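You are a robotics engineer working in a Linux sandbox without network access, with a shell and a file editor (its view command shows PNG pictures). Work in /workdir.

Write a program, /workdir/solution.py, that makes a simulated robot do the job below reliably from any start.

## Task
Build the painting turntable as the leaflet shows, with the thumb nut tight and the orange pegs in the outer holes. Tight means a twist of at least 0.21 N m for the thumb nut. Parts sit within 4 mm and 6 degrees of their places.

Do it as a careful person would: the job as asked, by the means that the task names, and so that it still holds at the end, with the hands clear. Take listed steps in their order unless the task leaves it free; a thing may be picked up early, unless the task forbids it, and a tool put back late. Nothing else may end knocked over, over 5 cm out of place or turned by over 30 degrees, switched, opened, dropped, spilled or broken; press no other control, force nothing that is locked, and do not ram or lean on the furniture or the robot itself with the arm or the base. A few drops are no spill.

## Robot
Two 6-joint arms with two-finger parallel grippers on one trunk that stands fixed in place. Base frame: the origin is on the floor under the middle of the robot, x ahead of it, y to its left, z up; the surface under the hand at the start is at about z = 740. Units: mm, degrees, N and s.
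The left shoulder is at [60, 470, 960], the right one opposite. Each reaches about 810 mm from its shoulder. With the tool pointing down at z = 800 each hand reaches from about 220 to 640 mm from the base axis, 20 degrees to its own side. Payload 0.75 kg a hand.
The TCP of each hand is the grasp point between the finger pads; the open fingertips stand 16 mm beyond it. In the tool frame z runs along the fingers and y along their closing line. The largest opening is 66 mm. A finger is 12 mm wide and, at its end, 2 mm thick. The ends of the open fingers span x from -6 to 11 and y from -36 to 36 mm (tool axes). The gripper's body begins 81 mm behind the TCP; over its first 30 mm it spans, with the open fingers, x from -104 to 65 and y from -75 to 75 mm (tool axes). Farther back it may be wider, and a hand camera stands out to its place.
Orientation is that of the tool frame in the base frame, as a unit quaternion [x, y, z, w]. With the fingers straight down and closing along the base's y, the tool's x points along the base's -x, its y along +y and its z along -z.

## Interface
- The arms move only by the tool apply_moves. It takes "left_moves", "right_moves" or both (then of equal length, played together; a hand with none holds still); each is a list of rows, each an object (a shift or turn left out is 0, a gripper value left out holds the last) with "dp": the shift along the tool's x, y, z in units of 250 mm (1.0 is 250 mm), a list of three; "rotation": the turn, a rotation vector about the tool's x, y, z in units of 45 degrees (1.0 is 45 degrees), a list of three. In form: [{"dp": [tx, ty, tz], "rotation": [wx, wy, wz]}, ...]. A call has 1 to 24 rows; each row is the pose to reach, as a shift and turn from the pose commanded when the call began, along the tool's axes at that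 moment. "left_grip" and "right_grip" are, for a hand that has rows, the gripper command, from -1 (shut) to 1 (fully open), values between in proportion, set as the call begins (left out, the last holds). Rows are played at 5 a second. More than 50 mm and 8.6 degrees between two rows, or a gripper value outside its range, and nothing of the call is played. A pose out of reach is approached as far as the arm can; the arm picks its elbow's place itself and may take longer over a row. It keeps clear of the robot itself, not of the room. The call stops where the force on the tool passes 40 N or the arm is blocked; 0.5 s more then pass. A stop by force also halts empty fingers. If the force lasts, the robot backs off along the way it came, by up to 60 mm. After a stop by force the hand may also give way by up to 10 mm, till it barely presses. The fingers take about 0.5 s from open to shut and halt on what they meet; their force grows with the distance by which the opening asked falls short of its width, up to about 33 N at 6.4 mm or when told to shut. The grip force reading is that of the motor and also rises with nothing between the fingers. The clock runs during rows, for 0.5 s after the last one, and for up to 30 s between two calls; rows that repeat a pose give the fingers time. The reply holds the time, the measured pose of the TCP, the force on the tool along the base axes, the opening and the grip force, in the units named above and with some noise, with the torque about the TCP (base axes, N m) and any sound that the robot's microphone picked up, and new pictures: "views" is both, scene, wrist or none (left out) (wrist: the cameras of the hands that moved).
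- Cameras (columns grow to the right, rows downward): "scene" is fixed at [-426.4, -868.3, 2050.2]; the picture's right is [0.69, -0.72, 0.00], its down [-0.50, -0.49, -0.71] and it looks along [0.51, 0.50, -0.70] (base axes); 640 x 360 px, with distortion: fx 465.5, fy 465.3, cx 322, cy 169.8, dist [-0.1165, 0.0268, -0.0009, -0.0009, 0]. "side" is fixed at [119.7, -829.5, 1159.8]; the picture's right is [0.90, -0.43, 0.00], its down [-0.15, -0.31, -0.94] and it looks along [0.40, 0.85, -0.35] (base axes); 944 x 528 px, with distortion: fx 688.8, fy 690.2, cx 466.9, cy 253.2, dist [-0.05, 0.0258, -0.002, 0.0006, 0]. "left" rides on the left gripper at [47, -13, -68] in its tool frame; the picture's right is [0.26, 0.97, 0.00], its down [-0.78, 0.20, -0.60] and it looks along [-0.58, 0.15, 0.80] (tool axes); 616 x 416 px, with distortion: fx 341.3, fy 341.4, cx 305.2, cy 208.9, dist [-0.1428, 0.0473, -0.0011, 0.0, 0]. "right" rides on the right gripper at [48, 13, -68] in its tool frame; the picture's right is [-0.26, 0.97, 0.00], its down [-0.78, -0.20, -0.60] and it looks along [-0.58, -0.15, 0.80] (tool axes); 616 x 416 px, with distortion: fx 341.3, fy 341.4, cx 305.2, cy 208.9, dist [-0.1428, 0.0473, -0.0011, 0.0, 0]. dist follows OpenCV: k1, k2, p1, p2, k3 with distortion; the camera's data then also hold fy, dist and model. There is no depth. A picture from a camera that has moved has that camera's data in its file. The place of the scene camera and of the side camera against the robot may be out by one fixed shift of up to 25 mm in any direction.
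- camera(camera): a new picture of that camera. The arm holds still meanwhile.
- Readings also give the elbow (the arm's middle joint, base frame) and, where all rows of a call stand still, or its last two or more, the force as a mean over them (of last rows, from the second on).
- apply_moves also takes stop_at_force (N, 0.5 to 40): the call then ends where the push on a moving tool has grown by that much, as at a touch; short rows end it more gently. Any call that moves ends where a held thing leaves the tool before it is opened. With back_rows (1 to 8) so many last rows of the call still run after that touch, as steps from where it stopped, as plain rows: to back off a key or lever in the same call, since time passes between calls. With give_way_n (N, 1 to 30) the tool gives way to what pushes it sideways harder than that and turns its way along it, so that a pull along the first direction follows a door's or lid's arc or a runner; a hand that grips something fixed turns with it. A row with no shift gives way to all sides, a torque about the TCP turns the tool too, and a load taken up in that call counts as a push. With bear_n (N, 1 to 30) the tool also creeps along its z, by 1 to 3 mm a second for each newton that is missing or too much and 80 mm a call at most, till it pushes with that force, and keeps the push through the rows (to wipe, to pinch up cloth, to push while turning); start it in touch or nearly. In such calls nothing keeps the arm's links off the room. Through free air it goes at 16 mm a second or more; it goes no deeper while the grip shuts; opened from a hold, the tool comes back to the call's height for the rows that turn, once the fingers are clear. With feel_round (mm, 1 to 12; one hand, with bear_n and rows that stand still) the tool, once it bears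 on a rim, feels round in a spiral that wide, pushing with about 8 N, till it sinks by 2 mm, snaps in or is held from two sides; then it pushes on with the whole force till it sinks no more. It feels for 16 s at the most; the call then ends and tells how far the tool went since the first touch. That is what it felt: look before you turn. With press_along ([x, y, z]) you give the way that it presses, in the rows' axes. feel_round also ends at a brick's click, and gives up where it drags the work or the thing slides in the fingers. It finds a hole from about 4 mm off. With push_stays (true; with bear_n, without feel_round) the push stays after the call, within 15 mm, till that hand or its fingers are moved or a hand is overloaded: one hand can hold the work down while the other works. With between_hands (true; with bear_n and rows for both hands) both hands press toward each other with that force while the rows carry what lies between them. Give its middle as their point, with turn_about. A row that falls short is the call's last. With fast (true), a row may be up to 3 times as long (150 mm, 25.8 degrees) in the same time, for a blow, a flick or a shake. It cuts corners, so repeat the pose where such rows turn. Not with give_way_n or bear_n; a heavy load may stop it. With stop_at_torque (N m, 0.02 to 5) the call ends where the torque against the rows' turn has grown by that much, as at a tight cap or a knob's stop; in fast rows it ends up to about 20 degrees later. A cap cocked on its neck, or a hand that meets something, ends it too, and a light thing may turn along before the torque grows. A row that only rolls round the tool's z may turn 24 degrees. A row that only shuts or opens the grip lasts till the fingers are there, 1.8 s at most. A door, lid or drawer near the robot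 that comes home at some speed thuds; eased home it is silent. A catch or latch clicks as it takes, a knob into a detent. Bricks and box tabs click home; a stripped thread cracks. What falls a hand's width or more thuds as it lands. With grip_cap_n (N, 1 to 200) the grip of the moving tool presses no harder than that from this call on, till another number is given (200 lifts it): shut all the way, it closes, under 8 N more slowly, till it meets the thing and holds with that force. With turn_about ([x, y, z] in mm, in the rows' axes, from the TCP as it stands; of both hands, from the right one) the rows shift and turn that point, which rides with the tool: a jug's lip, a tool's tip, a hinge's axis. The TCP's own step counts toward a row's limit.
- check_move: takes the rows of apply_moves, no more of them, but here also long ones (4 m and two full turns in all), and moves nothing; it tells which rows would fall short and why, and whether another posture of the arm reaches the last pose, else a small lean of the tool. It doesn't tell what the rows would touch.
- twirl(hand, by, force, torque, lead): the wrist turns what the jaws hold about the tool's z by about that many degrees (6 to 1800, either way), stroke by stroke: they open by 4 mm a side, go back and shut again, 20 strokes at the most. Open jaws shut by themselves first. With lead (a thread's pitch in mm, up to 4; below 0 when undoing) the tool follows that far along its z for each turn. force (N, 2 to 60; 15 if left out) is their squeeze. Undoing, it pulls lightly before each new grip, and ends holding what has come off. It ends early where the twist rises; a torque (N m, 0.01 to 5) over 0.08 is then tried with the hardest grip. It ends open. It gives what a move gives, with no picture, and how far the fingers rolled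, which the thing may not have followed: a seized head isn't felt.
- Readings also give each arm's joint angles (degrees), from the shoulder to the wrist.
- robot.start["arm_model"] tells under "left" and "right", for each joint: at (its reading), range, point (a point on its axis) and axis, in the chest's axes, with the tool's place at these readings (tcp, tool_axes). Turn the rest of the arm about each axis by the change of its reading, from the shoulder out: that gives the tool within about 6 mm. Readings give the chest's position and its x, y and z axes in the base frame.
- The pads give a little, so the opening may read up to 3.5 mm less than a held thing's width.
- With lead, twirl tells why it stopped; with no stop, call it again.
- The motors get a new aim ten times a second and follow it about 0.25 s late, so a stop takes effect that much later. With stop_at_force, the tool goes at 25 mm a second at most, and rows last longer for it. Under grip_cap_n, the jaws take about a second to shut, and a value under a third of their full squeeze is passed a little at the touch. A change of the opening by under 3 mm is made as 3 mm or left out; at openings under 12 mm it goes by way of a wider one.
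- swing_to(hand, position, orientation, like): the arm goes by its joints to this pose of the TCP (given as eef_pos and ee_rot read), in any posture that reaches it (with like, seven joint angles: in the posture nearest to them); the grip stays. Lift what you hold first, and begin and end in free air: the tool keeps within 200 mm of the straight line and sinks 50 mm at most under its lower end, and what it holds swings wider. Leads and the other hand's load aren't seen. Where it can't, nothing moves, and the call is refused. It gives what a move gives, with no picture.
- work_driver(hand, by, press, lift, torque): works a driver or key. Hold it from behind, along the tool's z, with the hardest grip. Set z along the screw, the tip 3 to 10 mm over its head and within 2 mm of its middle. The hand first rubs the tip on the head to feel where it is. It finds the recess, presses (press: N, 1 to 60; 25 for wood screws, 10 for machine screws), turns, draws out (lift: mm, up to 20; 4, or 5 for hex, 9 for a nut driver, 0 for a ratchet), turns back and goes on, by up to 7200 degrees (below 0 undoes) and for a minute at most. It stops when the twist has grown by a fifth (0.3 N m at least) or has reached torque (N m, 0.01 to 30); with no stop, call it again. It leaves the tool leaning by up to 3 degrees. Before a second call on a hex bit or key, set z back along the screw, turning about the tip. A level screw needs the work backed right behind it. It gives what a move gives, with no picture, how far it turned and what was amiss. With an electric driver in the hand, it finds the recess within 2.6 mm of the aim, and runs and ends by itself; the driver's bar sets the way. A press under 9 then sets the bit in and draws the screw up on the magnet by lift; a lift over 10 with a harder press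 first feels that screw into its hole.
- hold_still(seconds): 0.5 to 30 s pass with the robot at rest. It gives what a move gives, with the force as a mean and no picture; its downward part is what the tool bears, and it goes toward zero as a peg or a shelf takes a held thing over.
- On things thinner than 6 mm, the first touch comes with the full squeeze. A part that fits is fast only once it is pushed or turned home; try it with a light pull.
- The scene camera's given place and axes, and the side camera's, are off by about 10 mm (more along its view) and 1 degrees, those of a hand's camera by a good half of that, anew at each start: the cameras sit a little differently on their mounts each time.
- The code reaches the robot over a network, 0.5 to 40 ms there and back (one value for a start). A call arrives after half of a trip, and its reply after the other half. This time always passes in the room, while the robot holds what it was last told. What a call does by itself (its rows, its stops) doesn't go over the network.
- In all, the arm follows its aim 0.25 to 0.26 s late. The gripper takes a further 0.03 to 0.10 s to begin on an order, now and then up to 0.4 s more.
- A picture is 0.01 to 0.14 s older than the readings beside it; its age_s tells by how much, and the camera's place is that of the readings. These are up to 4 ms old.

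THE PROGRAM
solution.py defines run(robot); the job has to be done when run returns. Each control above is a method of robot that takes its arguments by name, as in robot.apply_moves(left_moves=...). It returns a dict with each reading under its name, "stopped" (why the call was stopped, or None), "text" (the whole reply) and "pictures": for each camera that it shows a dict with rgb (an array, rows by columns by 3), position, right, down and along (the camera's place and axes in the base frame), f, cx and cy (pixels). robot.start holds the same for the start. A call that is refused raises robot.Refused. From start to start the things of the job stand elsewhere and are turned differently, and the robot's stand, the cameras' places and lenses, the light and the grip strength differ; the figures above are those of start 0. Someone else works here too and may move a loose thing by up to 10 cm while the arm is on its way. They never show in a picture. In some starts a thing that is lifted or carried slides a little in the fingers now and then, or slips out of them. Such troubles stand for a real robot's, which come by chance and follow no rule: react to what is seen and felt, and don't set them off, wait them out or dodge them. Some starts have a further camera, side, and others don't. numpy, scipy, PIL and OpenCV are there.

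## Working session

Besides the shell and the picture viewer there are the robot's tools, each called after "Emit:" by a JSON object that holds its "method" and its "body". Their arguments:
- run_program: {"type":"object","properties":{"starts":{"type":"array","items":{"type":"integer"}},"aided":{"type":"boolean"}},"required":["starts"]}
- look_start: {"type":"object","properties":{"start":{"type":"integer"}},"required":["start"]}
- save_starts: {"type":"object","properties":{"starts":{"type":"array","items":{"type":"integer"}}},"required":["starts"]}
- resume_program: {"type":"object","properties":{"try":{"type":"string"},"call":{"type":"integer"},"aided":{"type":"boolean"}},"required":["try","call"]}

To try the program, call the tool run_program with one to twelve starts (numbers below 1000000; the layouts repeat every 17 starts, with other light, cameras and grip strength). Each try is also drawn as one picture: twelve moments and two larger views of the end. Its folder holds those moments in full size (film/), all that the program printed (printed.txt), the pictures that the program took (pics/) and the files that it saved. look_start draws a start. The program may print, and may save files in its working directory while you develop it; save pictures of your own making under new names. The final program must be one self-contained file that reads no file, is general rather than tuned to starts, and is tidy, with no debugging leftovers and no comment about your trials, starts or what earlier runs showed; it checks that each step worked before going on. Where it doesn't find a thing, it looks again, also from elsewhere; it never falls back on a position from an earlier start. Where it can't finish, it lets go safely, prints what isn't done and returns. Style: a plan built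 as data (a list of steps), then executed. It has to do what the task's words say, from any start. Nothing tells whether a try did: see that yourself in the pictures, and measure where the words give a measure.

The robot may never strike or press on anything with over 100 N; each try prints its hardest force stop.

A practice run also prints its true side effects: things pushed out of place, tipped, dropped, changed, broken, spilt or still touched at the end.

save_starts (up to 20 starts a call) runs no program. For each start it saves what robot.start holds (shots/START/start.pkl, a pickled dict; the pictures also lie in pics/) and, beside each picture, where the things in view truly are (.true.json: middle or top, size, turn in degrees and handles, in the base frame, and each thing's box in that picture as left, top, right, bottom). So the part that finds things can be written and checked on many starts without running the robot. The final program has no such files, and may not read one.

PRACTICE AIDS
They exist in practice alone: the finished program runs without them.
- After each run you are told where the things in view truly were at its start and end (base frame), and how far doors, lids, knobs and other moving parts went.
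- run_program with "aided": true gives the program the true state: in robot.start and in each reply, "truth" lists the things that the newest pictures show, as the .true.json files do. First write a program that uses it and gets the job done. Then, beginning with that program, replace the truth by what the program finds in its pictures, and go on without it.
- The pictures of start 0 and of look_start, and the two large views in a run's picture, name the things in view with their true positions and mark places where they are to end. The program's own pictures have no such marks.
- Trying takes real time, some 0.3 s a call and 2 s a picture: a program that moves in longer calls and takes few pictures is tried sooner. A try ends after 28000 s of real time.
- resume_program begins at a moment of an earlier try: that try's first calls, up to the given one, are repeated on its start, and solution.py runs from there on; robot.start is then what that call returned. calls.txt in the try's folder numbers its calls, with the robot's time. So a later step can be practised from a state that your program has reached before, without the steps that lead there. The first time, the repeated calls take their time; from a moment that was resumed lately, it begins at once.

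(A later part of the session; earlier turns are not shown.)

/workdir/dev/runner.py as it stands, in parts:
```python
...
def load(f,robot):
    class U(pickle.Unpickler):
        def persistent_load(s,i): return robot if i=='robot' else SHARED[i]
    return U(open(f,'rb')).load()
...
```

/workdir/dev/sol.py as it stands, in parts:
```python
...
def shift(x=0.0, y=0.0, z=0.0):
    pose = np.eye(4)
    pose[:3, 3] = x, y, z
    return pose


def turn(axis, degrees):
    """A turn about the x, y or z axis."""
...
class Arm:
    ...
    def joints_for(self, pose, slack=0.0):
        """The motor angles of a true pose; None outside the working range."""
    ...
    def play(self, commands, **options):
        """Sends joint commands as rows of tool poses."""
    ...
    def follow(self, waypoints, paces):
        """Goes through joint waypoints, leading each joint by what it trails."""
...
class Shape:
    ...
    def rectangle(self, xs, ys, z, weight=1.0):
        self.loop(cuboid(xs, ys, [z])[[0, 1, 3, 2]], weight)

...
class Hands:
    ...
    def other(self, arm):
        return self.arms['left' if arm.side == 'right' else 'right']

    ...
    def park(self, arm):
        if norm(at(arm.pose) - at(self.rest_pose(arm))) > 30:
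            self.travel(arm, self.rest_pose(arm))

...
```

Emit:
{"method": "run_program", "body": {"starts": [3,5]}}

```text
start 3: the program ran to its end; ended at 189 s after 83 calls; force stops 0; side effects: spin deck is still touched; picture: runs/013_start3/film.png
truly, at the start (base frame, mm): ball bearing middle [384.0, -469.0, 744.0], turned 37.0 degrees; turntable hub middle [537.0, -248.0, 764.0], turned -6.0 degrees; cross arm middle [554.0, -316.0, 746.0], turned -2.0 degrees; cross arm middle [610.0, -369.0, 746.0], turned -2.0 degrees; canvas peg middle [425.0, -310.0, 756.0], turned 44.0 degrees; grooved post middle [368.0, 333.0, 788.0], turned -104.0 degrees; splash panel middle [507.0, 270.0, 788.0], turned 15.0 degrees; canvas peg middle [548.0, -425.0, 763.0], turned -90.0 degrees; grooved post middle [584.0, 369.0, 788.0], turned -82.0 degrees; splash panel middle [517.0, 235.0, 788.0], turned 15.0 degrees; canvas peg middle [593.0, -426.0, 763.0], turned -90.0 degrees; grooved post middle [721.0, 258.0, 788.0], turned -94.0 degrees; splash panel middle [526.0, 201.0, 788.0], turned 15.0 degrees; canvas peg middle [558.0, -186.0, 756.0], turned 151.0 degrees; grooved post middle [785.0, 309.0, 788.0], turned -77.0 degrees; splash panel middle [536.0, 166.0, 788.0], turned 15.0 degrees
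truly, at the end (base frame, mm): ball bearing middle [384.0, -469.0, 744.0], turned 37.0 degrees; turntable hub middle [537.0, -248.0, 764.0], turned -6.0 degrees; cross arm middle [554.0, -316.0, 746.0], turned -2.0 degrees; cross arm middle [610.0, -369.0, 746.0], turned -2.0 degrees; canvas peg middle [425.0, -310.0, 756.0], turned 44.0 degrees; grooved post middle [368.0, 333.0, 788.0], turned -104.0 degrees; splash panel middle [507.0, 270.0, 788.0], turned 15.0 degrees; canvas peg middle [548.0, -425.0, 763.0], turned -90.0 degrees; grooved post middle [584.0, 369.0, 788.0], turned -82.0 degrees; splash panel middle [517.0, 235.0, 788.0], turned 15.0 degrees; canvas peg middle [593.0, -426.0, 763.0], turned -90.0 degrees; grooved post middle [721.0, 258.0, 788.0], turned -94.0 degrees; splash panel middle [526.0, 201.0, 788.0], turned 15.0 degrees; canvas peg middle [558.0, -186.0, 756.0], turned 151.0 degrees; grooved post middle [785.0, 309.0, 788.0], turned -77.0 degrees; splash panel middle [536.0, 166.0, 788.0], turned 15.0 degrees
failed in step 3 ^^^^^^^^^^^^^^^^^^^^^^^^^^^^^^^^
  File "/workdir/dev/sol.py", line 1547, in slide_base
    arm.steer(between(start, end, share), learn=0.4, force=unit(way) * DRAG * min(1, (index + 1) / 4))
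    ~~~~~~~~~^^^^^^^^^^^^^^^^^^^^^^^^^^^^^^^^^^^^^^^^^^^^^^^^^^^^^^^^^^^^^^^^^^^^^^^^^^^^^^^^^^^^^^^^^
  File "/workdir/dev/sol.py", line 240, in steer
    self.play(self.rows_to(self.command, command, pace))
    ~~~~~~~~~^^^^^^^^^^^^^^^^^^^^^^^^^^^^^^^^^^^^^^^^^^^
  File "/workdir/dev/sol.py", line 199, in play
    raise Trouble('the %s arm was stopped' % self.side)
sol.Trouble: the right arm was stopped

start 5: the program ran to its end; ended at 285 s after 165 calls; force stops 0; side effects: spin deck is still touched; picture: runs/013_start5/film.png
truly, at the start (base frame, mm): ball bearing middle [398.0, 79.0, 744.0], turned 139.0 degrees; turntable hub middle [290.0, -99.0, 764.0], turned -37.0 degrees; cross arm middle [452.0, -211.0, 746.0], turned -19.0 degrees; cross arm middle [682.0, -297.0, 746.0], turned -15.0 degrees; canvas peg middle [411.0, -319.0, 756.0], turned 104.0 degrees; grooved post middle [458.0, 407.0, 788.0], turned -81.0 degrees; splash panel middle [471.0, 308.0, 788.0], turned 11.0 degrees; canvas peg middle [418.0, -372.0, 756.0], turned -11.0 degrees; grooved post middle [624.0, 318.0, 788.0], turned -72.0 degrees; splash panel middle [478.0, 273.0, 788.0], turned 11.0 degrees; canvas peg middle [549.0, -140.0, 756.0], turned -7.0 degrees; grooved post middle [659.0, 256.0, 788.0], turned -86.0 degrees; splash panel middle [485.0, 237.0, 788.0], turned 11.0 degrees; canvas peg middle [637.0, -160.0, 756.0], turned -155.0 degrees; grooved post middle [654.0, 420.0, 788.0], turned -106.0 degrees; splash panel middle [491.0, 202.0, 788.0], turned 11.0 degrees
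truly, at the end (base frame, mm): ball bearing middle [322.0, -425.0, 744.0], turned -41.0 degrees; turntable hub middle [328.0, -297.0, 764.0], turned -75.0 degrees; cross arm middle [452.0, -211.0, 746.0], turned -19.0 degrees; cross arm middle [682.0, -297.0, 746.0], turned -15.0 degrees; canvas peg middle [411.0, -319.0, 756.0], turned 104.0 degrees; grooved post middle [458.0, 407.0, 788.0], turned -81.0 degrees; splash panel middle [471.0, 308.0, 788.0], turned 11.0 degrees; canvas peg middle [418.0, -372.0, 756.0], turned -11.0 degrees; grooved post middle [624.0, 318.0, 788.0], turned -72.0 degrees; splash panel middle [478.0, 273.0, 788.0], turned 11.0 degrees; canvas peg middle [549.0, -140.0, 756.0], turned -7.0 degrees; grooved post middle [659.0, 256.0, 788.0], turned -86.0 degrees; splash panel middle [485.0, 237.0, 788.0], turned 11.0 degrees; canvas peg middle [637.0, -160.0, 756.0], turned -155.0 degrees; grooved post middle [654.0, 420.0, 788.0], turned -106.0 degrees; splash panel middle [491.0, 202.0, 788.0], turned 11.0 degrees
failed in step 3 ^^^^^^^^^^^^^^^^^^^^^^^^^^^^^^^^
  File "/workdir/dev/sol.py", line 1547, in slide_base
    arm.steer(between(start, end, share), learn=0.4, force=unit(way) * DRAG * min(1, (index + 1) / 4))
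    ~~~~~~~~~^^^^^^^^^^^^^^^^^^^^^^^^^^^^^^^^^^^^^^^^^^^^^^^^^^^^^^^^^^^^^^^^^^^^^^^^^^^^^^^^^^^^^^^^^
  File "/workdir/dev/sol.py", line 240, in steer
    self.play(self.rows_to(self.command, command, pace))
    ~~~~~~~~~^^^^^^^^^^^^^^^^^^^^^^^^^^^^^^^^^^^^^^^^^^^
  File "/workdir/dev/sol.py", line 199, in play
    raise Trouble('the %s arm was stopped' % self.side)
sol.Trouble: the right arm was stopped
```

```bash
cd /workdir && wc -l src/*.py; grep -c "def survey" src/g_handling.py; cut -c1-220 runs/013_start5/log.txt | grep -v "thing \|lane" | tail -150
```

```text
  100 src/a_geometry.py
  158 src/b_arm.py
  281 src/c_shapes.py
  245 src/d_picture.py
  124 src/e_calibration.py
  203 src/f_finding.py
  306 src/g_handling.py
  170 src/h_building.py
 1587 total
1
  32   travel left 0 5.00 25.00
  34   base left (100, 45, 300, -90) [(558.9 18.0 769.0 y0.1 l0.1) m0.83 s0.94 t1.00]
  34   travel left 0 5.00 25.00
  37   base left (60, 45, 380, -90) [(559.1 18.7 769.5 y0.2 l0.2) m0.79 s1.00 t1.00]
  37   travel left 0 5.00 25.00
  39   base left (60, 15, 230, -90) [(558.8 18.1 768.2 y0.1 l0.2) m0.84 s0.63 t1.00]
  39   travel left 0 5.00 25.00
  41   base left (-20, 45, 380, 120) [(558.6 19.0 768.9 y-0.1 l0.4) m0.85 s0.89 t1.00]
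  41 calibrated left (558.8 18.5 769.0 y0.1 l0.0) [ 0.38 -0.03 -0.46 -1.66  0.9  -0.42] [0.86 0.6  0.9  0.58 1.77 1.04 0.89 0.43 0.95 0.85 0.98 0.9  0.74 0.66 0.69 0.78 1.55]
  41 === step 1 find_parts wall 63 cpu 21
  41   travel left 0 5.00 25.00
  45   travel left 0 5.00 25.00
  47   travel left 0 5.00 25.00
  49   travel left 0 5.00 25.00
  51   travel left 0 5.00 25.00
  53   find panel [(490.2 200.7 750.9 y10.7 l0.0) m0.83 s0.74 t0.68]
  53   find panel [(476.9 270.9 750.3 y10.8 l0.0) m0.86 s0.98 t0.41]
  53   find panel [(483.6 235.7 750.4 y10.7 l0.0) m0.91 s0.75 t0.49]
  53   find panel [(469.5 306.0 749.9 y10.9 l0.0) m0.87 s0.87 t0.61]
  53   find post [(457.0 404.2 742.3 y8.8 l0.0) m0.84 s1.00 t1.00]
  53   find post [(658.1 254.2 740.6 y2.7 l0.0) m0.85 s1.00 t1.00]
  53   find post [(623.4 316.2 739.8 y16.9 l0.0) m0.81 s1.00 t1.00]
  53   find post [(652.9 417.6 741.0 y72.3 l0.0) m0.90 s1.00 t0.96]
  53   travel left 0 5.00 25.00
  54   travel right 0 5.00 25.00
  56   travel right 0 5.00 25.00
  58   travel right 0 5.00 25.00
  60   travel right 0 5.00 25.00
  62   travel right 0 5.00 25.00
  64   travel right 0 5.00 25.00
  66   travel right 0 5.00 25.00
  68   find peg strip [(577.1 -392.1 740.6 y-0.1 l0.0) m0.79 s0.88 t0.97]
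  68   find cross arm [(678.6 -299.9 750.7 y165.0 l180.0) m0.92 s1.00 t0.90]
  68   find cross arm [(448.3 -212.7 736.6 y160.8 l0.0) m0.87 s1.00 t1.00]
  68   find hub [(287.6 -102.1 740.3 y53.4 l0.0) m0.68 s1.00 t0.98]
  68   find bearing [(394.9 75.0 739.7 y-0.0 l0.0) m0.82 s1.00 t0.69]
  68   find thumb nut [(690.5 -203.1 740.7 y0.0 l0.0) m0.80 s1.00 t0.82]
  68   find peg [(632.9 -161.7 738.4 y-0.0 l0.0) m0.80 s1.00 t0.75]
  68   find peg [(545.1 -142.2 739.0 y-0.0 l0.0) m0.77 s1.00 t0.73]
  68   find peg [(414.9 -374.3 739.4 y0.0 l0.0) m0.70 s1.00 t0.58]
  68   find peg [(407.8 -320.8 740.0 y-0.0 l0.0) m0.69 s1.00 t0.59]
  69   grasp hub (287.6 -102.1 740.3 y53.4 l0.0) tool (288.5 -99.9 766.1 y-111.6 l180.0) cost 4.08 opening 66
  69   travel right 870 3.90 22.10
  72   see hub [(289.3 -97.8 739.9 y52.8 l0.0) m0.81 s1.00 t0.67] moved [ 1.7  4.4 -0.4]
  74       . r z801.7 e [0.7 2.1 3.1] r [ 0.6 -0.3 -0.1] dq [ 0.03 -0.4   0.01  0.1  -0.26  0.08] tr [ 0.1  0.5 -0.4  0.1 -0.4  0.2] F [-2. -3.  0.]  
  75       . r z789.7 e [0.  1.7 1.1] r [ 0.5 -0.1 -0.2] dq [ 0.04 -0.17  0.06  0.2  -0.35  0.05] tr [ 0.1  0.6  0.3  0.  -0.2  0.2] F [0. 0. 2.]  
  76   see hub [(289.3 -97.8 739.9 y52.7 l0.0) m0.77 s1.00 t0.65] moved [ 0.  -0.   0.1]
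  77       . r z781.7 e [ 0.3 -0.5  0.7] r [-0.1 -0.2 -0.2] dq [ 0.05 -0.12  0.05 -0.35  0.09  0.48] tr [ 0.1  0.7  0.3 -0.2 -0.2 -0.1] F [0. 1. 1.]  
  78       . r z774.7 e [-0.6 -0.9 -1.3] r [-0.3  0.1  0.5] dq [ 0.06  0.18 -0.02 -0.16  0.15 -0.28] tr [-0.3  0.6  0.3  0.3 -0.3 -0.4] F [-0. -0.  2.]  
  79       . r z769.7 e [-0.8 -0.   0.4] r [-0.1  0.2  0.2] dq [ 0.05 -0.01 -0.1   0.1   0.31 -0.21] tr [-0.3  0.6  0.4  0.3 -0.5 -0.3] F [-0. -0.  2.]  
  80       . r z765.7 e [-0.5 -0.6 -0.4] r [-0.1  0.2  0.1] dq [-0.02  0.05  0.01  0.09  0.14 -0.19] tr [-0.3  0.5  0.3  0.2 -0.6 -0.2] F [-1. -0.  3.]  
  81       . r z765.7 e [ 0.5  0.8 -0.6] r [ 0.1 -0.1 -0.2] dq [ 0.    0.14 -0.1   0.   -0.18  0.24] tr [-0.3  0.5  0.4  0.2 -0.5 -0.3] F [1. 1. 2.]  
  82       . r z765.7 e [ 0.5  0.7 -0.7] r [ 0.1 -0.1 -0.2] dq [-0.    0.14 -0.08  0.   -0.21  0.23] tr [-0.3  0.4  0.5  0.2 -0.4 -0.5] F [1. 1. 1.]  
  83       . r z765.7 e [-0.   0.5 -0.8] r [0.1 0.2 0. ] dq [-0.07  0.17 -0.12  0.29 -0.05 -0.29] tr [-0.2  0.3  0.5  0.  -0.3 -0.3] F [ 0. -1.  0.]  
  84   shut 57.00 29.10 error [ 0.48 -0.15 -0.83  0.21  0.04  0.02]
  85       . r z767.8 e [-0.7 -2.2 -0.9] r [-0.4  0.2  0.4] dq [-0.05  0.02  0.2  -0.06  0.19 -0.37] tr [-0.2 -1.2  0.4  0.1  0.2 -0.1] F [ 2.  4. -6.]  
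  86       . r z771.8 e [-1.3 -2.5 -1.2] r [-0.5  0.2 -0.4] dq [ 0.01  0.07  0.19 -0.11  0.31  0.48] tr [ 0.1 -1.3  0.3  0.1  0.1  0.1] F [ 2.  2. -6.]  
  87       . r z777.8 e [0.3 0.7 0.4] r [0.  0.  0.1] dq [ 0.    0.06 -0.22  0.04  0.16 -0.16] tr [ 0.1 -1.3 -0.3  0.1 -0.  -0.3] F [ 0.  0. -6.]  
  88       . r z788.8 e [0.2 0.9 0.7] r [0.  0.  0.2] dq [ 0.01  0.04 -0.25  0.08  0.2  -0.2 ] tr [ 0.1 -1.3 -0.1  0.1 -0.2 -0.2] F [ 0.  0. -6.]  
  89       . r z804.8 e [-0.1  0.2 -0.1] r [0.2 0.  0.1] dq [-0.05 -0.06  0.14  0.17 -0.24 -0.25] tr [ 0.1 -1.3 -0.2 -0.  -0.  -0. ] F [ 1. -0. -6.]  
  90   load hub [(289.4 -98.3 780.6 y53.1 l0.4) m0.68 s0.89 t0.53] change [-0.03 -0.17 -0.56 -0.01  0.4  -0.18] width 56.80
  90   travel right 800 3.00 17.30
  92       . r z771.7 e [0.8 2.6 1.1] r [ 0.7 -0.3 -0.3] dq [ 0.07 -0.24  0.07  0.67 -0.48 -0.22] tr [ 0.1  0.4  0.3 -0.6 -0.3  0.4] F [-0. -0.  0.]  
  93       . r z769.2 e [-1.   1.6  0.2] r [ 0.4  0.1 -0.2] dq [ 0.07 -0.1   0.14  0.78 -0.22 -0.41] tr [-0.2  0.5  0.2 -1.1 -0.1  0.6] F [-0. -1.  0.]  
  94       . r z767.2 e [-1.5 -0.3  0.1] r [-0.1  0.2  0.2] dq [ 0.06 -0.09  0.15  0.1   0.14 -0.18] tr [-0.3  0.5  0.1 -1.1 -0.2  0.7] F [-1. -0. -0.]  
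  95       . r z767.2 e [-1.8 -0.7 -0.5] r [-0.1  0.3  0.2] dq [ 0.01  0.01  0.17  0.18  0.13 -0.3 ] tr [-0.3  0.5  0.  -1.2 -0.3  0.9] F [-2. -0.  0.]  
  96       . r z767.2 e [-1.3 -0.9 -1.4] r [-0.2  0.3  0. ] dq [ 0.01  0.22  0.07 -0.03  0.06 -0.01] tr [-0.3  0.4 -0.  -1.2 -0.3  0.9] F [-2. -1. -0.]  
  97       . r z767.2 e [-0.3 -0.5 -1.4] r [0.1 0.1 0.2] dq [-0.12  0.21  0.09  0.22 -0.25 -0.49] tr [-0.2  0.2 -0.1 -1.4 -0.2  1.2] F [-1.  0. -2.]  
  98       . r z767.2 e [-0.3 -0.5 -1.4] r [0.1 0.1 0.2] dq [-0.12  0.21  0.09  0.22 -0.25 -0.49] tr [ 0.2  0.1 -0.1 -1.5 -0.   1.5] F [-1. -1. -2.]  
  99       . r z767.2 e [-0.7 -0.3 -1.3] r [-0.2  0.2 -0.5] dq [ 0.07  0.26 -0.04 -0.12  0.03  0.71] tr [ 0.1 -0.  -0.1 -1.4 -0.   1.1] F [-2. -2. -1.]  
 100       . r z767.2 e [-0.3 -0.8 -1.3] r [-0.2  0.1  0.6] dq [-0.03  0.22  0.04 -0.19 -0.13 -0.49] tr [-0.2 -0.2 -0.1 -1.3  0.   0.9] F [-2.  0. -3.]  
 101       . r z765.7 e [-0.2 -0.7  0.3] r [-0.2  0.1  0.4] dq [-0.02 -0.05 -0.   -0.19  0.19 -0.26] tr [-0.2 -0.2 -0.1 -1.3  0.   0.9] F [-2.  0. -2.] hold 
 102       . r z764.2 e [ 0.1 -0.5  2. ] r [-0.1 -0.1  0.4] dq [ 0.01 -0.37  0.02 -0.27  0.38 -0.16] tr [-0.2 -0.2 -0.1 -1.3  0.   0.9] F [-2. -1. -2.] hold 
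 103       . r z762.7 e [1.2 0.4 3.5] r [ 0.  -0.4  0.2] dq [ 0.06 -0.63 -0.   -0.32  0.31  0.15] tr [-0.2 -0.2 -0.1 -1.3  0.   0.9] F [-1. -1. -0.] hold 
 103   lowered hub left 1.45 mouth 0
 104       . r z765.2 e [3.3 1.8 6.2] r [ 0.5 -0.7  0.3] dq [-0.07 -1.06 -0.12  0.03  0.29 -0.39] tr [-0.2 -1.7 -0.1 -1.3  0.7  0.9] F [ 3.  2. -5.] hold 
 106       . r z776.4 e [5.4 3.1 8.3] r [ 0.4 -1.   0. ] dq [ 0.08 -1.15 -0.66 -0.4   0.81  0.39] tr [-0.2 -1.  -0.4 -1.1  0.3  0.7] F [ 0.  1. -4.]  
 107       . r z785.4 e [3.5 3.4 3.9] r [ 0.5 -0.6 -0.2] dq [ 0.07 -0.43 -0.49  0.25  0.16  0.08] tr [-0.2 -0.7 -0.1 -0.8  0.2  0.6] F [ 1.  2. -4.]  
 108       . r z799.4 e [1.8 1.1 0.7] r [ 0.2 -0.3 -0. ] dq [ 0.01  0.   -0.21 -0.02 -0.11  0.06] tr [-0.3 -0.7 -0.  -1.2  0.2  0.6] F [ 1.  1. -2.]  
 109       . r z821.4 e [-0.8 -1.7 -0.1] r [-0.  -0.2  0.1] dq [-0.11 -0.27  0.46 -0.16 -0.32 -0.13] tr [-0.2 -0.6 -0.3 -1.1  0.4  0.6] F [-0.  0. -4.]  
 110   see hub [(325.9 -296.6 738.3 y15.0 l0.0) m0.77 s1.00 t0.89] moved [ 5.9  3.4 -2. ]
 111   grasp bearing (394.9 75.0 739.7 y-0.0 l0.0) tool (387.6 73.1 756.7 y15.0 l156.0) cost 6.06 opening 52
 111   travel right 0 2.00 21.60
 113   see bearing [(396.2 79.1 740.7 y-0.0 l0.0) m0.94 s1.00 t1.00] moved [1.3 4.1 1. ]
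 115       . r z793.7 e [-0.1 -1.1  2.5] r [-0.2  0.1 -0. ] dq [-0.04 -0.35  0.17  0.09  0.34 -0.19] tr [ 0.2  0.5 -0.5 -0.3 -0.1  0.4] F [-4. -8.  3.]  
 116       . r z781.7 e [ 0.6  0.3 -1.6] r [ 0.1 -0.  -0.1] dq [-0.04  0.32 -0.32  0.   -0.04  0.09] tr [ 0.2  0.3  0.4 -0.3 -0.7  0.3] F [-2. -4.  2.]  
 117   see bearing [(396.2 79.1 741.4 y-0.0 l0.0) m0.92 s1.00 t0.89] moved [0.  0.  0.7]
 118       . r z774.4 e [1.2 1.3 1.7] r [ 0.3 -0.3 -0.2] dq [ 0.02  0.02 -0.26 -0.28 -0.12  0.37] tr [ 0.2  0.3  0.6 -0.1 -0.7  0.1] F [-1. -0.  2.]  
 119       . r z767.4 e [1.  1.8 0.8] r [ 0.2 -0.1 -0. ] dq [-0.    0.39 -0.92  0.04  0.3  -0.13] tr [ 0.2  0.   0.4 -0.1 -0.8  0.2] F [-4. -8.  2.]  
 120       . r z762.4 e [1.1 3.2 3.9] r [ 0.6 -0.4  0.2] dq [ 0.07 -0.1  -0.38 -0.19 -0.28  0.04] tr [ 0.1  0.1  0.7  0.  -0.7  0.1] F [1. 0. 2.]  
 121       . r z758.4 e [0.4 0.9 1.3] r [ 0.3 -0.   0.2] dq [-0.07 -0.25  0.29  0.16 -0.44 -0.22] tr [-0.1  0.2  0.5 -0.1 -0.4  0.3] F [-1. -2.  2.]  
 122       . r z758.4 e [ 0.7  0.3 -0.2] r [ 0.1 -0.   0.1] dq [-0.07  0.04 -0.03  0.05 -0.19 -0.11] tr [ 0.2  0.2  0.5 -0.1 -0.3  0.3] F [-3. -8.  2.]  
 123   shut 28.80 29.10 error [-0.55  0.08 -0.52 -0.15 -0.05  0.03]
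 124       . r z761.5 e [-0.  -0.2 -3. ] r [-0.2 -0.3 -0. ] dq [ 0.11  0.41 -0.17 -0.44 -0.07  0.34] tr [ 0.2 -0.   0.6  0.1  0.4  0.1] F [4. 8. 2.]  
 125       . r z765.5 e [-3.3 -4.4 -6.7] r [-1.4  0.6  0.1] dq [ 0.11  0.43  0.19  0.13  0.81 -0.34] tr [-0.2 -1.8  1.2  0.5 -0.  -0.2] F [ 4. 10. -4.]  
 126       . r z771.5 e [-2.6 -4.1 -6.1] r [-1.2  1.1 -0.3] dq [-0.07  0.7  -0.61  0.77  1.37 -0.52] tr [-0.2 -2.2  1.6  0.  -0.9  0.2] F [ 4.  9. -4.]  
 127       . r z782.5 e [ 0.6 -1.4 -0.8] r [-0.2 -0.   0. ] dq [-0.08 -0.07  0.27 -0.09 -0.03 -0.06] tr [ 0.2 -2.2  1.4 -0.3 -0.8  0.2] F [ 2.  4. -3.]  
 128       . r z798.5 e [0.6 0.8 0.6] r [ 0.3 -0.3  0.1] dq [ 0.03 -0.16  0.32 -0.26 -0.52  0.15] tr [ 0.2 -2.1  0.5  0.2 -0.5  0.1] F [ 2.  2. -3.]  
 129   load bearing [(396.0 81.5 782.8 y0.4 l0.2) m0.99 s0.87 t0.69] change [ 0.5  -0.11  0.17 -0.02 -0.31 -0.01] width 28.80
 129   travel right 870 3.00 16.80
 132       . r z763.4 e [2.1 4.2 0.1] r [ 0.9 -0.6 -0.6] dq [ 0.04 -0.18 -0.06  1.12 -0.53 -0.36] tr [-0.2  0.4 -0.3 -0.9 -0.2  0.5] F [-3. -0.  2.]  
 133       . r z760.9 e [ 1.3  2.7 -0.1] r [ 0.7 -0.3 -0.2] dq [-0.01 -0.05 -0.11  0.79 -0.24 -0.53] tr [-0.2  0.4 -0.2 -1.3 -0.1  0.8] F [-2. -0.  2.]  
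 134       . r z758.9 e [ 1.8  0.1 -0.3] r [-0.  -0.3  0.2] dq [ 0.06  0.07 -0.18 -0.18 -0.16  0.01] tr [-0.2  0.3 -0.1 -1.2  0.   0.8] F [-3. -0.  2.]  
 135       . r z758.9 e [ 1.5 -0.  -0.9] r [-0.1 -0.2  0.2] dq [ 0.04  0.21 -0.23 -0.17 -0.14 -0.01] tr [-0.2  0.2 -0.  -1.1  0.1  0.8] F [-1. -0.  0.]  
 136       . r z758.9 e [ 1.5 -0.  -0.9] r [-0.1 -0.2  0.2] dq [ 0.04  0.21 -0.23 -0.17 -0.14 -0.01] tr [-0.3  0.1  0.1 -1.   0.2  0.8] F [ 1.  0. -0.]  
 137       . r z758.9 e [ 0.3 -0.2 -0.9] r [-0.1 -0.2  0.2] dq [ 0.05  0.09  0.06 -0.18 -0.3   0.01] tr [-0.3  0.   0.1 -0.9  0.4  0.8] F [ 2. -0. -0.]  
 138       . r z758.9 e [ 0.   0.7 -1.2] r [ 0.1 -0.  -0.1] dq [ 0.03  0.17  0.01  0.16 -0.25 -0.03] tr [-0.3 -0.1  0.1 -1.   0.5  0.8] F [ 1.  2. -0.]  
 139       . r z758.9 e [-0.5  0.2 -1. ] r [0.  0.1 0.1] dq [ 0.05  0.15  0.05  0.02 -0.15 -0.02] tr [-0.3 -0.2  0.1 -1.   0.6  0.8] F [ 2.  0. -2.]  
 140       . r z758.9 e [-0.4  0.3 -0.9] r [0.  0.1 0.1] dq [ 0.06  0.14  0.03  0.03 -0.12 -0.02] tr [-0.4 -0.2  0.  -1.   0.7  0.8] F [ 1.  1. -1.]  
 141       . r z757.4 e [-0.4  0.1  0.6] r [0.  0.1 0.1] dq [ 0.03 -0.11  0.06  0.02  0.11 -0.05] tr [-0.4 -0.2  0.  -1.   0.7  0.8] F [ 1.  1. -1.] hold 
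 142       . r z755.9 e [-0.5  0.1  2.1] r [0.  0.1 0.1] dq [ 0.04 -0.37  0.1   0.03  0.33 -0.05] tr [-0.4 -0.2  0.  -1.   0.7  0.8] F [ 0. -0.  0.] hold 
 143       . r z754.4 e [-0.2  0.2  3.5] r [ 0.  -0.1  0.1] dq [ 0.05 -0.64  0.13  0.02  0.45 -0.04] tr [-0.4 -0.2  0.  -1.   0.7  0.8] F [-0. -0.  2.] hold 
 143   lowered bearing left 1.50 mouth 0
 144       . r z756.9 e [-0.8 -0.2  5.2] r [ 0.1  0.2 -0.2] dq [-0.12 -0.86  0.12  0.18  0.89 -0.11] tr [-0.4 -1.7  0.  -1.   1.4  0.8] F [ 2. -0. -4.] hold 
 146       . r z767.0 e [-3.5 -0.7  5.4] r [ 0.1  0.4 -0.2] dq [-0.14 -1.06  0.59  0.2   0.82 -0.1 ] tr [-0.3 -1.1  0.4 -1.2  0.9  0.9] F [ 3.  0. -3.]  
 147       . r z776.0 e [-5.4 -1.2  1.3] r [-0.3  0.8 -0.2] dq [ 0.02 -0.27  0.6  -0.05  0.54  0.22] tr [-0.  -0.9  0.  -1.1  0.5  0.8] F [ 0.  0. -4.]  
 148       . r z790.0 e [-3.6 -1.  -0.6] r [-0.3  0.5 -0.1] dq [ 0.07 -0.01  0.47 -0.17  0.06  0.34] tr [-0.  -0.9 -0.2 -1.   0.5  0.6] F [-1.  1. -3.]  
 149       . r z812.0 e [4.  0.4 1.9] r [ 0.4 -0.2  0.1] dq [-0.24  0.06 -0.79  0.23  0.46 -0.57] tr [-0.2 -1.  -0.5 -0.8  0.2  0.4] F [ 0. -0. -3.]  
 150   see bearing [(319.3 -425.4 739.9 y180.0 l0.0) m0.98 s1.00 t1.00] moved [-0.7 -0.4  0.2]
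 150 === step 3 draw_base wall 165 cpu 52
 151   travel right 870 3.80 21.30
 154       . r z818.5 e [-0.4  2.4  1.7] r [ 0.5 -0.1  0.3] dq [ 0.06 -0.1  -0.04  0.22 -0.4  -0.06] tr [-0.2  0.3  0.4 -0.3 -0.3  0.3] F [1. 0. 2.]  
 155       . r z804.5 e [-0.9 -0.6 -3. ] r [-0.1  0.4 -0.2] dq [ 0.01  0.28 -0.16  0.29  0.25 -0.01] tr [-0.2  0.1  0.5 -0.5 -0.5  0.3] F [-5. -6.  0.]  
 156       . r z794.5 e [1.9 2.6 4.3] r [ 0.4 -0.4  0.2] dq [-0.01  0.11 -0.87  0.22  0.06 -0.4 ] tr [-0.2  0.1  0.3 -0.6 -0.5  0.5] F [-2. -1.  1.]  
 157       . r z788.5 e [1.9 2.7 5.7] r [ 0.7 -0.6  0.1] dq [ 0.01 -0.23 -0.29 -0.27 -0.36  0.25] tr [-0.2  0.2  0.5 -0.5 -0.3  0.4] F [0. 2. 1.]  
 158       . r z788.5 e [1.  1.7 1.6] r [ 0.6 -0.2 -0.1] dq [-0.01  0.05 -0.26 -0.05 -0.29  0.41] tr [-0.2  0.2  0.6 -0.  -0.1  0.1] F [-1. -2.  2.]  
 159       . r z788.5 e [-0.7 -0.7 -1.8] r [-0.4  0.4  0. ] dq [-0.03  0.22 -0.35  0.68  0.47 -0.78] tr [-0.2  0.   0.8 -0.5 -0.4  0.1] F [-3. -5.  0.]  
 160       . r z788.5 e [-0.2 -1.2 -1.1] r [-0.4  0.2 -0. ] dq [-0.03  0.11 -0.16  0.2   0.41 -0.44] tr [-0.1 -0.   0.9 -1.  -0.6  0.9] F [-1. -1.  2.]  
 161   shut 9.70
 162       . r z787.0 e [-0.7 -0.   0.2] r [-0.   0.2 -0.4] dq [ 0.09  0.04 -0.2   0.11  0.44  0.22] tr [-0.2 -0.   1.  -1.  -0.1  0.8] F [ 4. -3.  2.]  [-3. -0.  0.]
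 163       . r z787.0 e [-0.8  0.1  0.3] r [ 0.1  0.3 -0.3] dq [ 0.05  0.01 -0.19  0.36  0.37  0.04] tr [-0.2 -0.   1.1 -1.2 -0.3  0.8] F [ 7. -5.  4.]  [-6. -0.  0.]
 164       . r z787.0 e [-0.8  0.3  0.3] r [ 0.2  0.5 -0.4] dq [ 0.    0.07 -0.45  0.9   0.53 -0.32] tr [-0.2 -0.1  1.3 -1.5 -0.5  0.9] F [14. -1.  7.]  [-10.  -0.   0.]
 165 !! stopped in row 3 (right hand): the arm was blocked; the commanded pose is now the measured one
 165 Traceback (most recent call last):
  File "/workdir/dev/runner.py", line 40, in run
    try: PLAN[i](b)
         ~~~~~~~^^^
  File "/workdir/dev/sol.py", line 1557, in draw_base
    self.slide_base(shift(z=6), 10, self.work_place())
    ~~~~~~~~~~~~~~~^^^^^^^^^^^^^^^^^^^^^^^^^^^^^^^^^^^
  File "/workdir/dev/sol.py", line 1547, in slide_base
    arm.steer(between(start, end, share), learn=0.4, force=unit(way) * DRAG * min(1, (index + 1) / 4))
    ~~~~~~~~~^^^^^^^^^^^^^^^^^^^^^^^^^^^^^^^^^^^^^^^^^^^^^^^^^^^^^^^^^^^^^^^^^^^^^^^^^^^^^^^^^^^^^^^^^
  File "/workdir/dev/sol.py", line 240, in steer
    self.play(self.rows_to(self.command, command, pace))
    ~~~~~~~~~^^^^^^^^^^^^^^^^^^^^^^^^^^^^^^^^^^^^^^^^^^^
  File "/workdir/dev/sol.py", line 199, in play
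    raise Trouble('the %s arm was stopped' % self.side)
sol.Trouble: the right arm was stopped
```

```bash
cd /workdir && ls runs/013_start3 runs/013_start5; tail -5 runs/013_start3/calls.txt | cut -c1-300; cat > tmp/x1.py <<'EOF'
import pickle
rng=np.random.default_rng(1); out=[]
for side in ('right','left'):
    arm=b.arms[side]; b.park(b.other(arm))
    for tilt in (0,24):
        P=shift(335,arm.sign*30,900)@turn('z',-arm.sign*60+180)@turn('y',tilt)@DOWN@turn('z',180)
        q0=arm.joints_for(P); arm.follow([q0],[42]); c=arm.command.copy(); rec=[(c.copy(),arm.joints.copy(),np.array(arm.reply[side+'_joint angles']))]
        d=np.ones(6)
        for i in range(70):
            flip=np.abs(c-q0)>np.array([.6,1.8,1.6,2,1.6,1.5]); d=np.where(flip,-np.sign(c-q0),d)
            c=c+d*rng.uniform(0.3,1.7,6)*np.array([.08,.22,.2,.25,.2,.2])
            arm.play([c]); rec.append((c.copy(),arm.joints.copy(),np.array(arm.reply[side+'_joint angles'])))
        out.append(rec)
pickle.dump(out,open('id.pkl','wb'))
EOF
echo '{"script":"/workdir/tmp/x1.py"}' > dev/cfg.json
```

```text
runs/013_start3:
calls.txt
film
film.png
log.txt
pics
printed.txt
solution.py
state_1_41.pkl
state_2_68.pkl
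state_3_68.pkl

runs/013_start5:
calls.txt
film
film.png
log.txt
pics
printed.txt
snaps
solution.py
state_1_41.pkl
state_2_68.pkl
state_3_150.pkl
79 184.2 s apply_moves
80 185.2 s apply_moves
81 186.2 s apply_moves
82 187.3 s apply_moves
83 188.5 s apply_moves
```

Emit:
{"method": "run_program", "body": {"starts": [0,1,2,6]}}

```text
start 0: the program ran to its end; ended at 221 s after 286 calls; force stops 0; side effects: none; picture: runs/014_start0/film.png
truly, at the start (base frame, mm): 
truly, at the end (base frame, mm):

start 1: the program ran to its end; ended at 220 s after 286 calls; force stops 0; side effects: none; picture: runs/014_start1/film.png
truly, at the start (base frame, mm): 
truly, at the end (base frame, mm):

start 2: the program ran to its end; ended at 218 s after 286 calls; force stops 0; side effects: none; picture: runs/014_start2/film.png
truly, at the start (base frame, mm): 
truly, at the end (base frame, mm):

start 6: the program ran to its end; ended at 219 s after 286 calls; force stops 0; side effects: none; picture: runs/014_start6/film.png
truly, at the start (base frame, mm): 
truly, at the end (base frame, mm):
```

```bash
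cd /workdir && cat > tmp/p1.py <<'EOF'
import pickle,numpy as np,cv2,sys
np.set_printoptions(suppress=True,precision=2,linewidth=200)
rows=[]
for n in (0,1,2,6):
    D=pickle.load(open(f'runs/014_start{n}/id.pkl','rb'))
    for k in (0,3):
        c=np.array([r[0] for r in D[k]]); q=np.array([r[1] for r in D[k]]); ims=[]
        if n==0: print(q[0],D[k][0][2])
        for j in range(6):
            im=np.full((200,320,3),255,'u1'); m=c[:,j].mean(); s=[100,35,35,30,35,35][j]
            for a,col in((c,(255,0,0)),(q,(0,0,255))):
                p=np.c_[np.arange(len(a))*4.4+4,100-(a[:,j]-m)*s]; cv2.polylines(im,[(p*16).astype('i4')],False,col,1,cv2.LINE_AA,4)
            e=(c-q)[1:,j]; d=np.diff(q[:,j]); up=d>.05; dn=d<-.05
            cv2.putText(im,'s%d k%d j%d U%.2f(%.2f) L%.2f(%.2f)'%(n,k,j,e[up].mean(),e[up].std(),e[dn].mean(),e[dn].std()),(2,12),0,.42,(0,0,0),1); cv2.rectangle(im,(0,0),(319,199),(200,200,200)); ims.append(im)
        rows.append(np.hstack(ims))
cv2.imwrite('tmp/a.png',np.vstack(rows))
EOF
python3 tmp/p1.py
```

```text
[58.07 36.46 66.27 -0.11 77.06 -2.01] [58.1 36.5  0.  66.1 -0.1 77.2 -2.1]
[-57.67  22.07  94.34  -0.97  39.31   3.26] [57.7 22.1  0.  94.3  1.  39.4 -3.3]
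```

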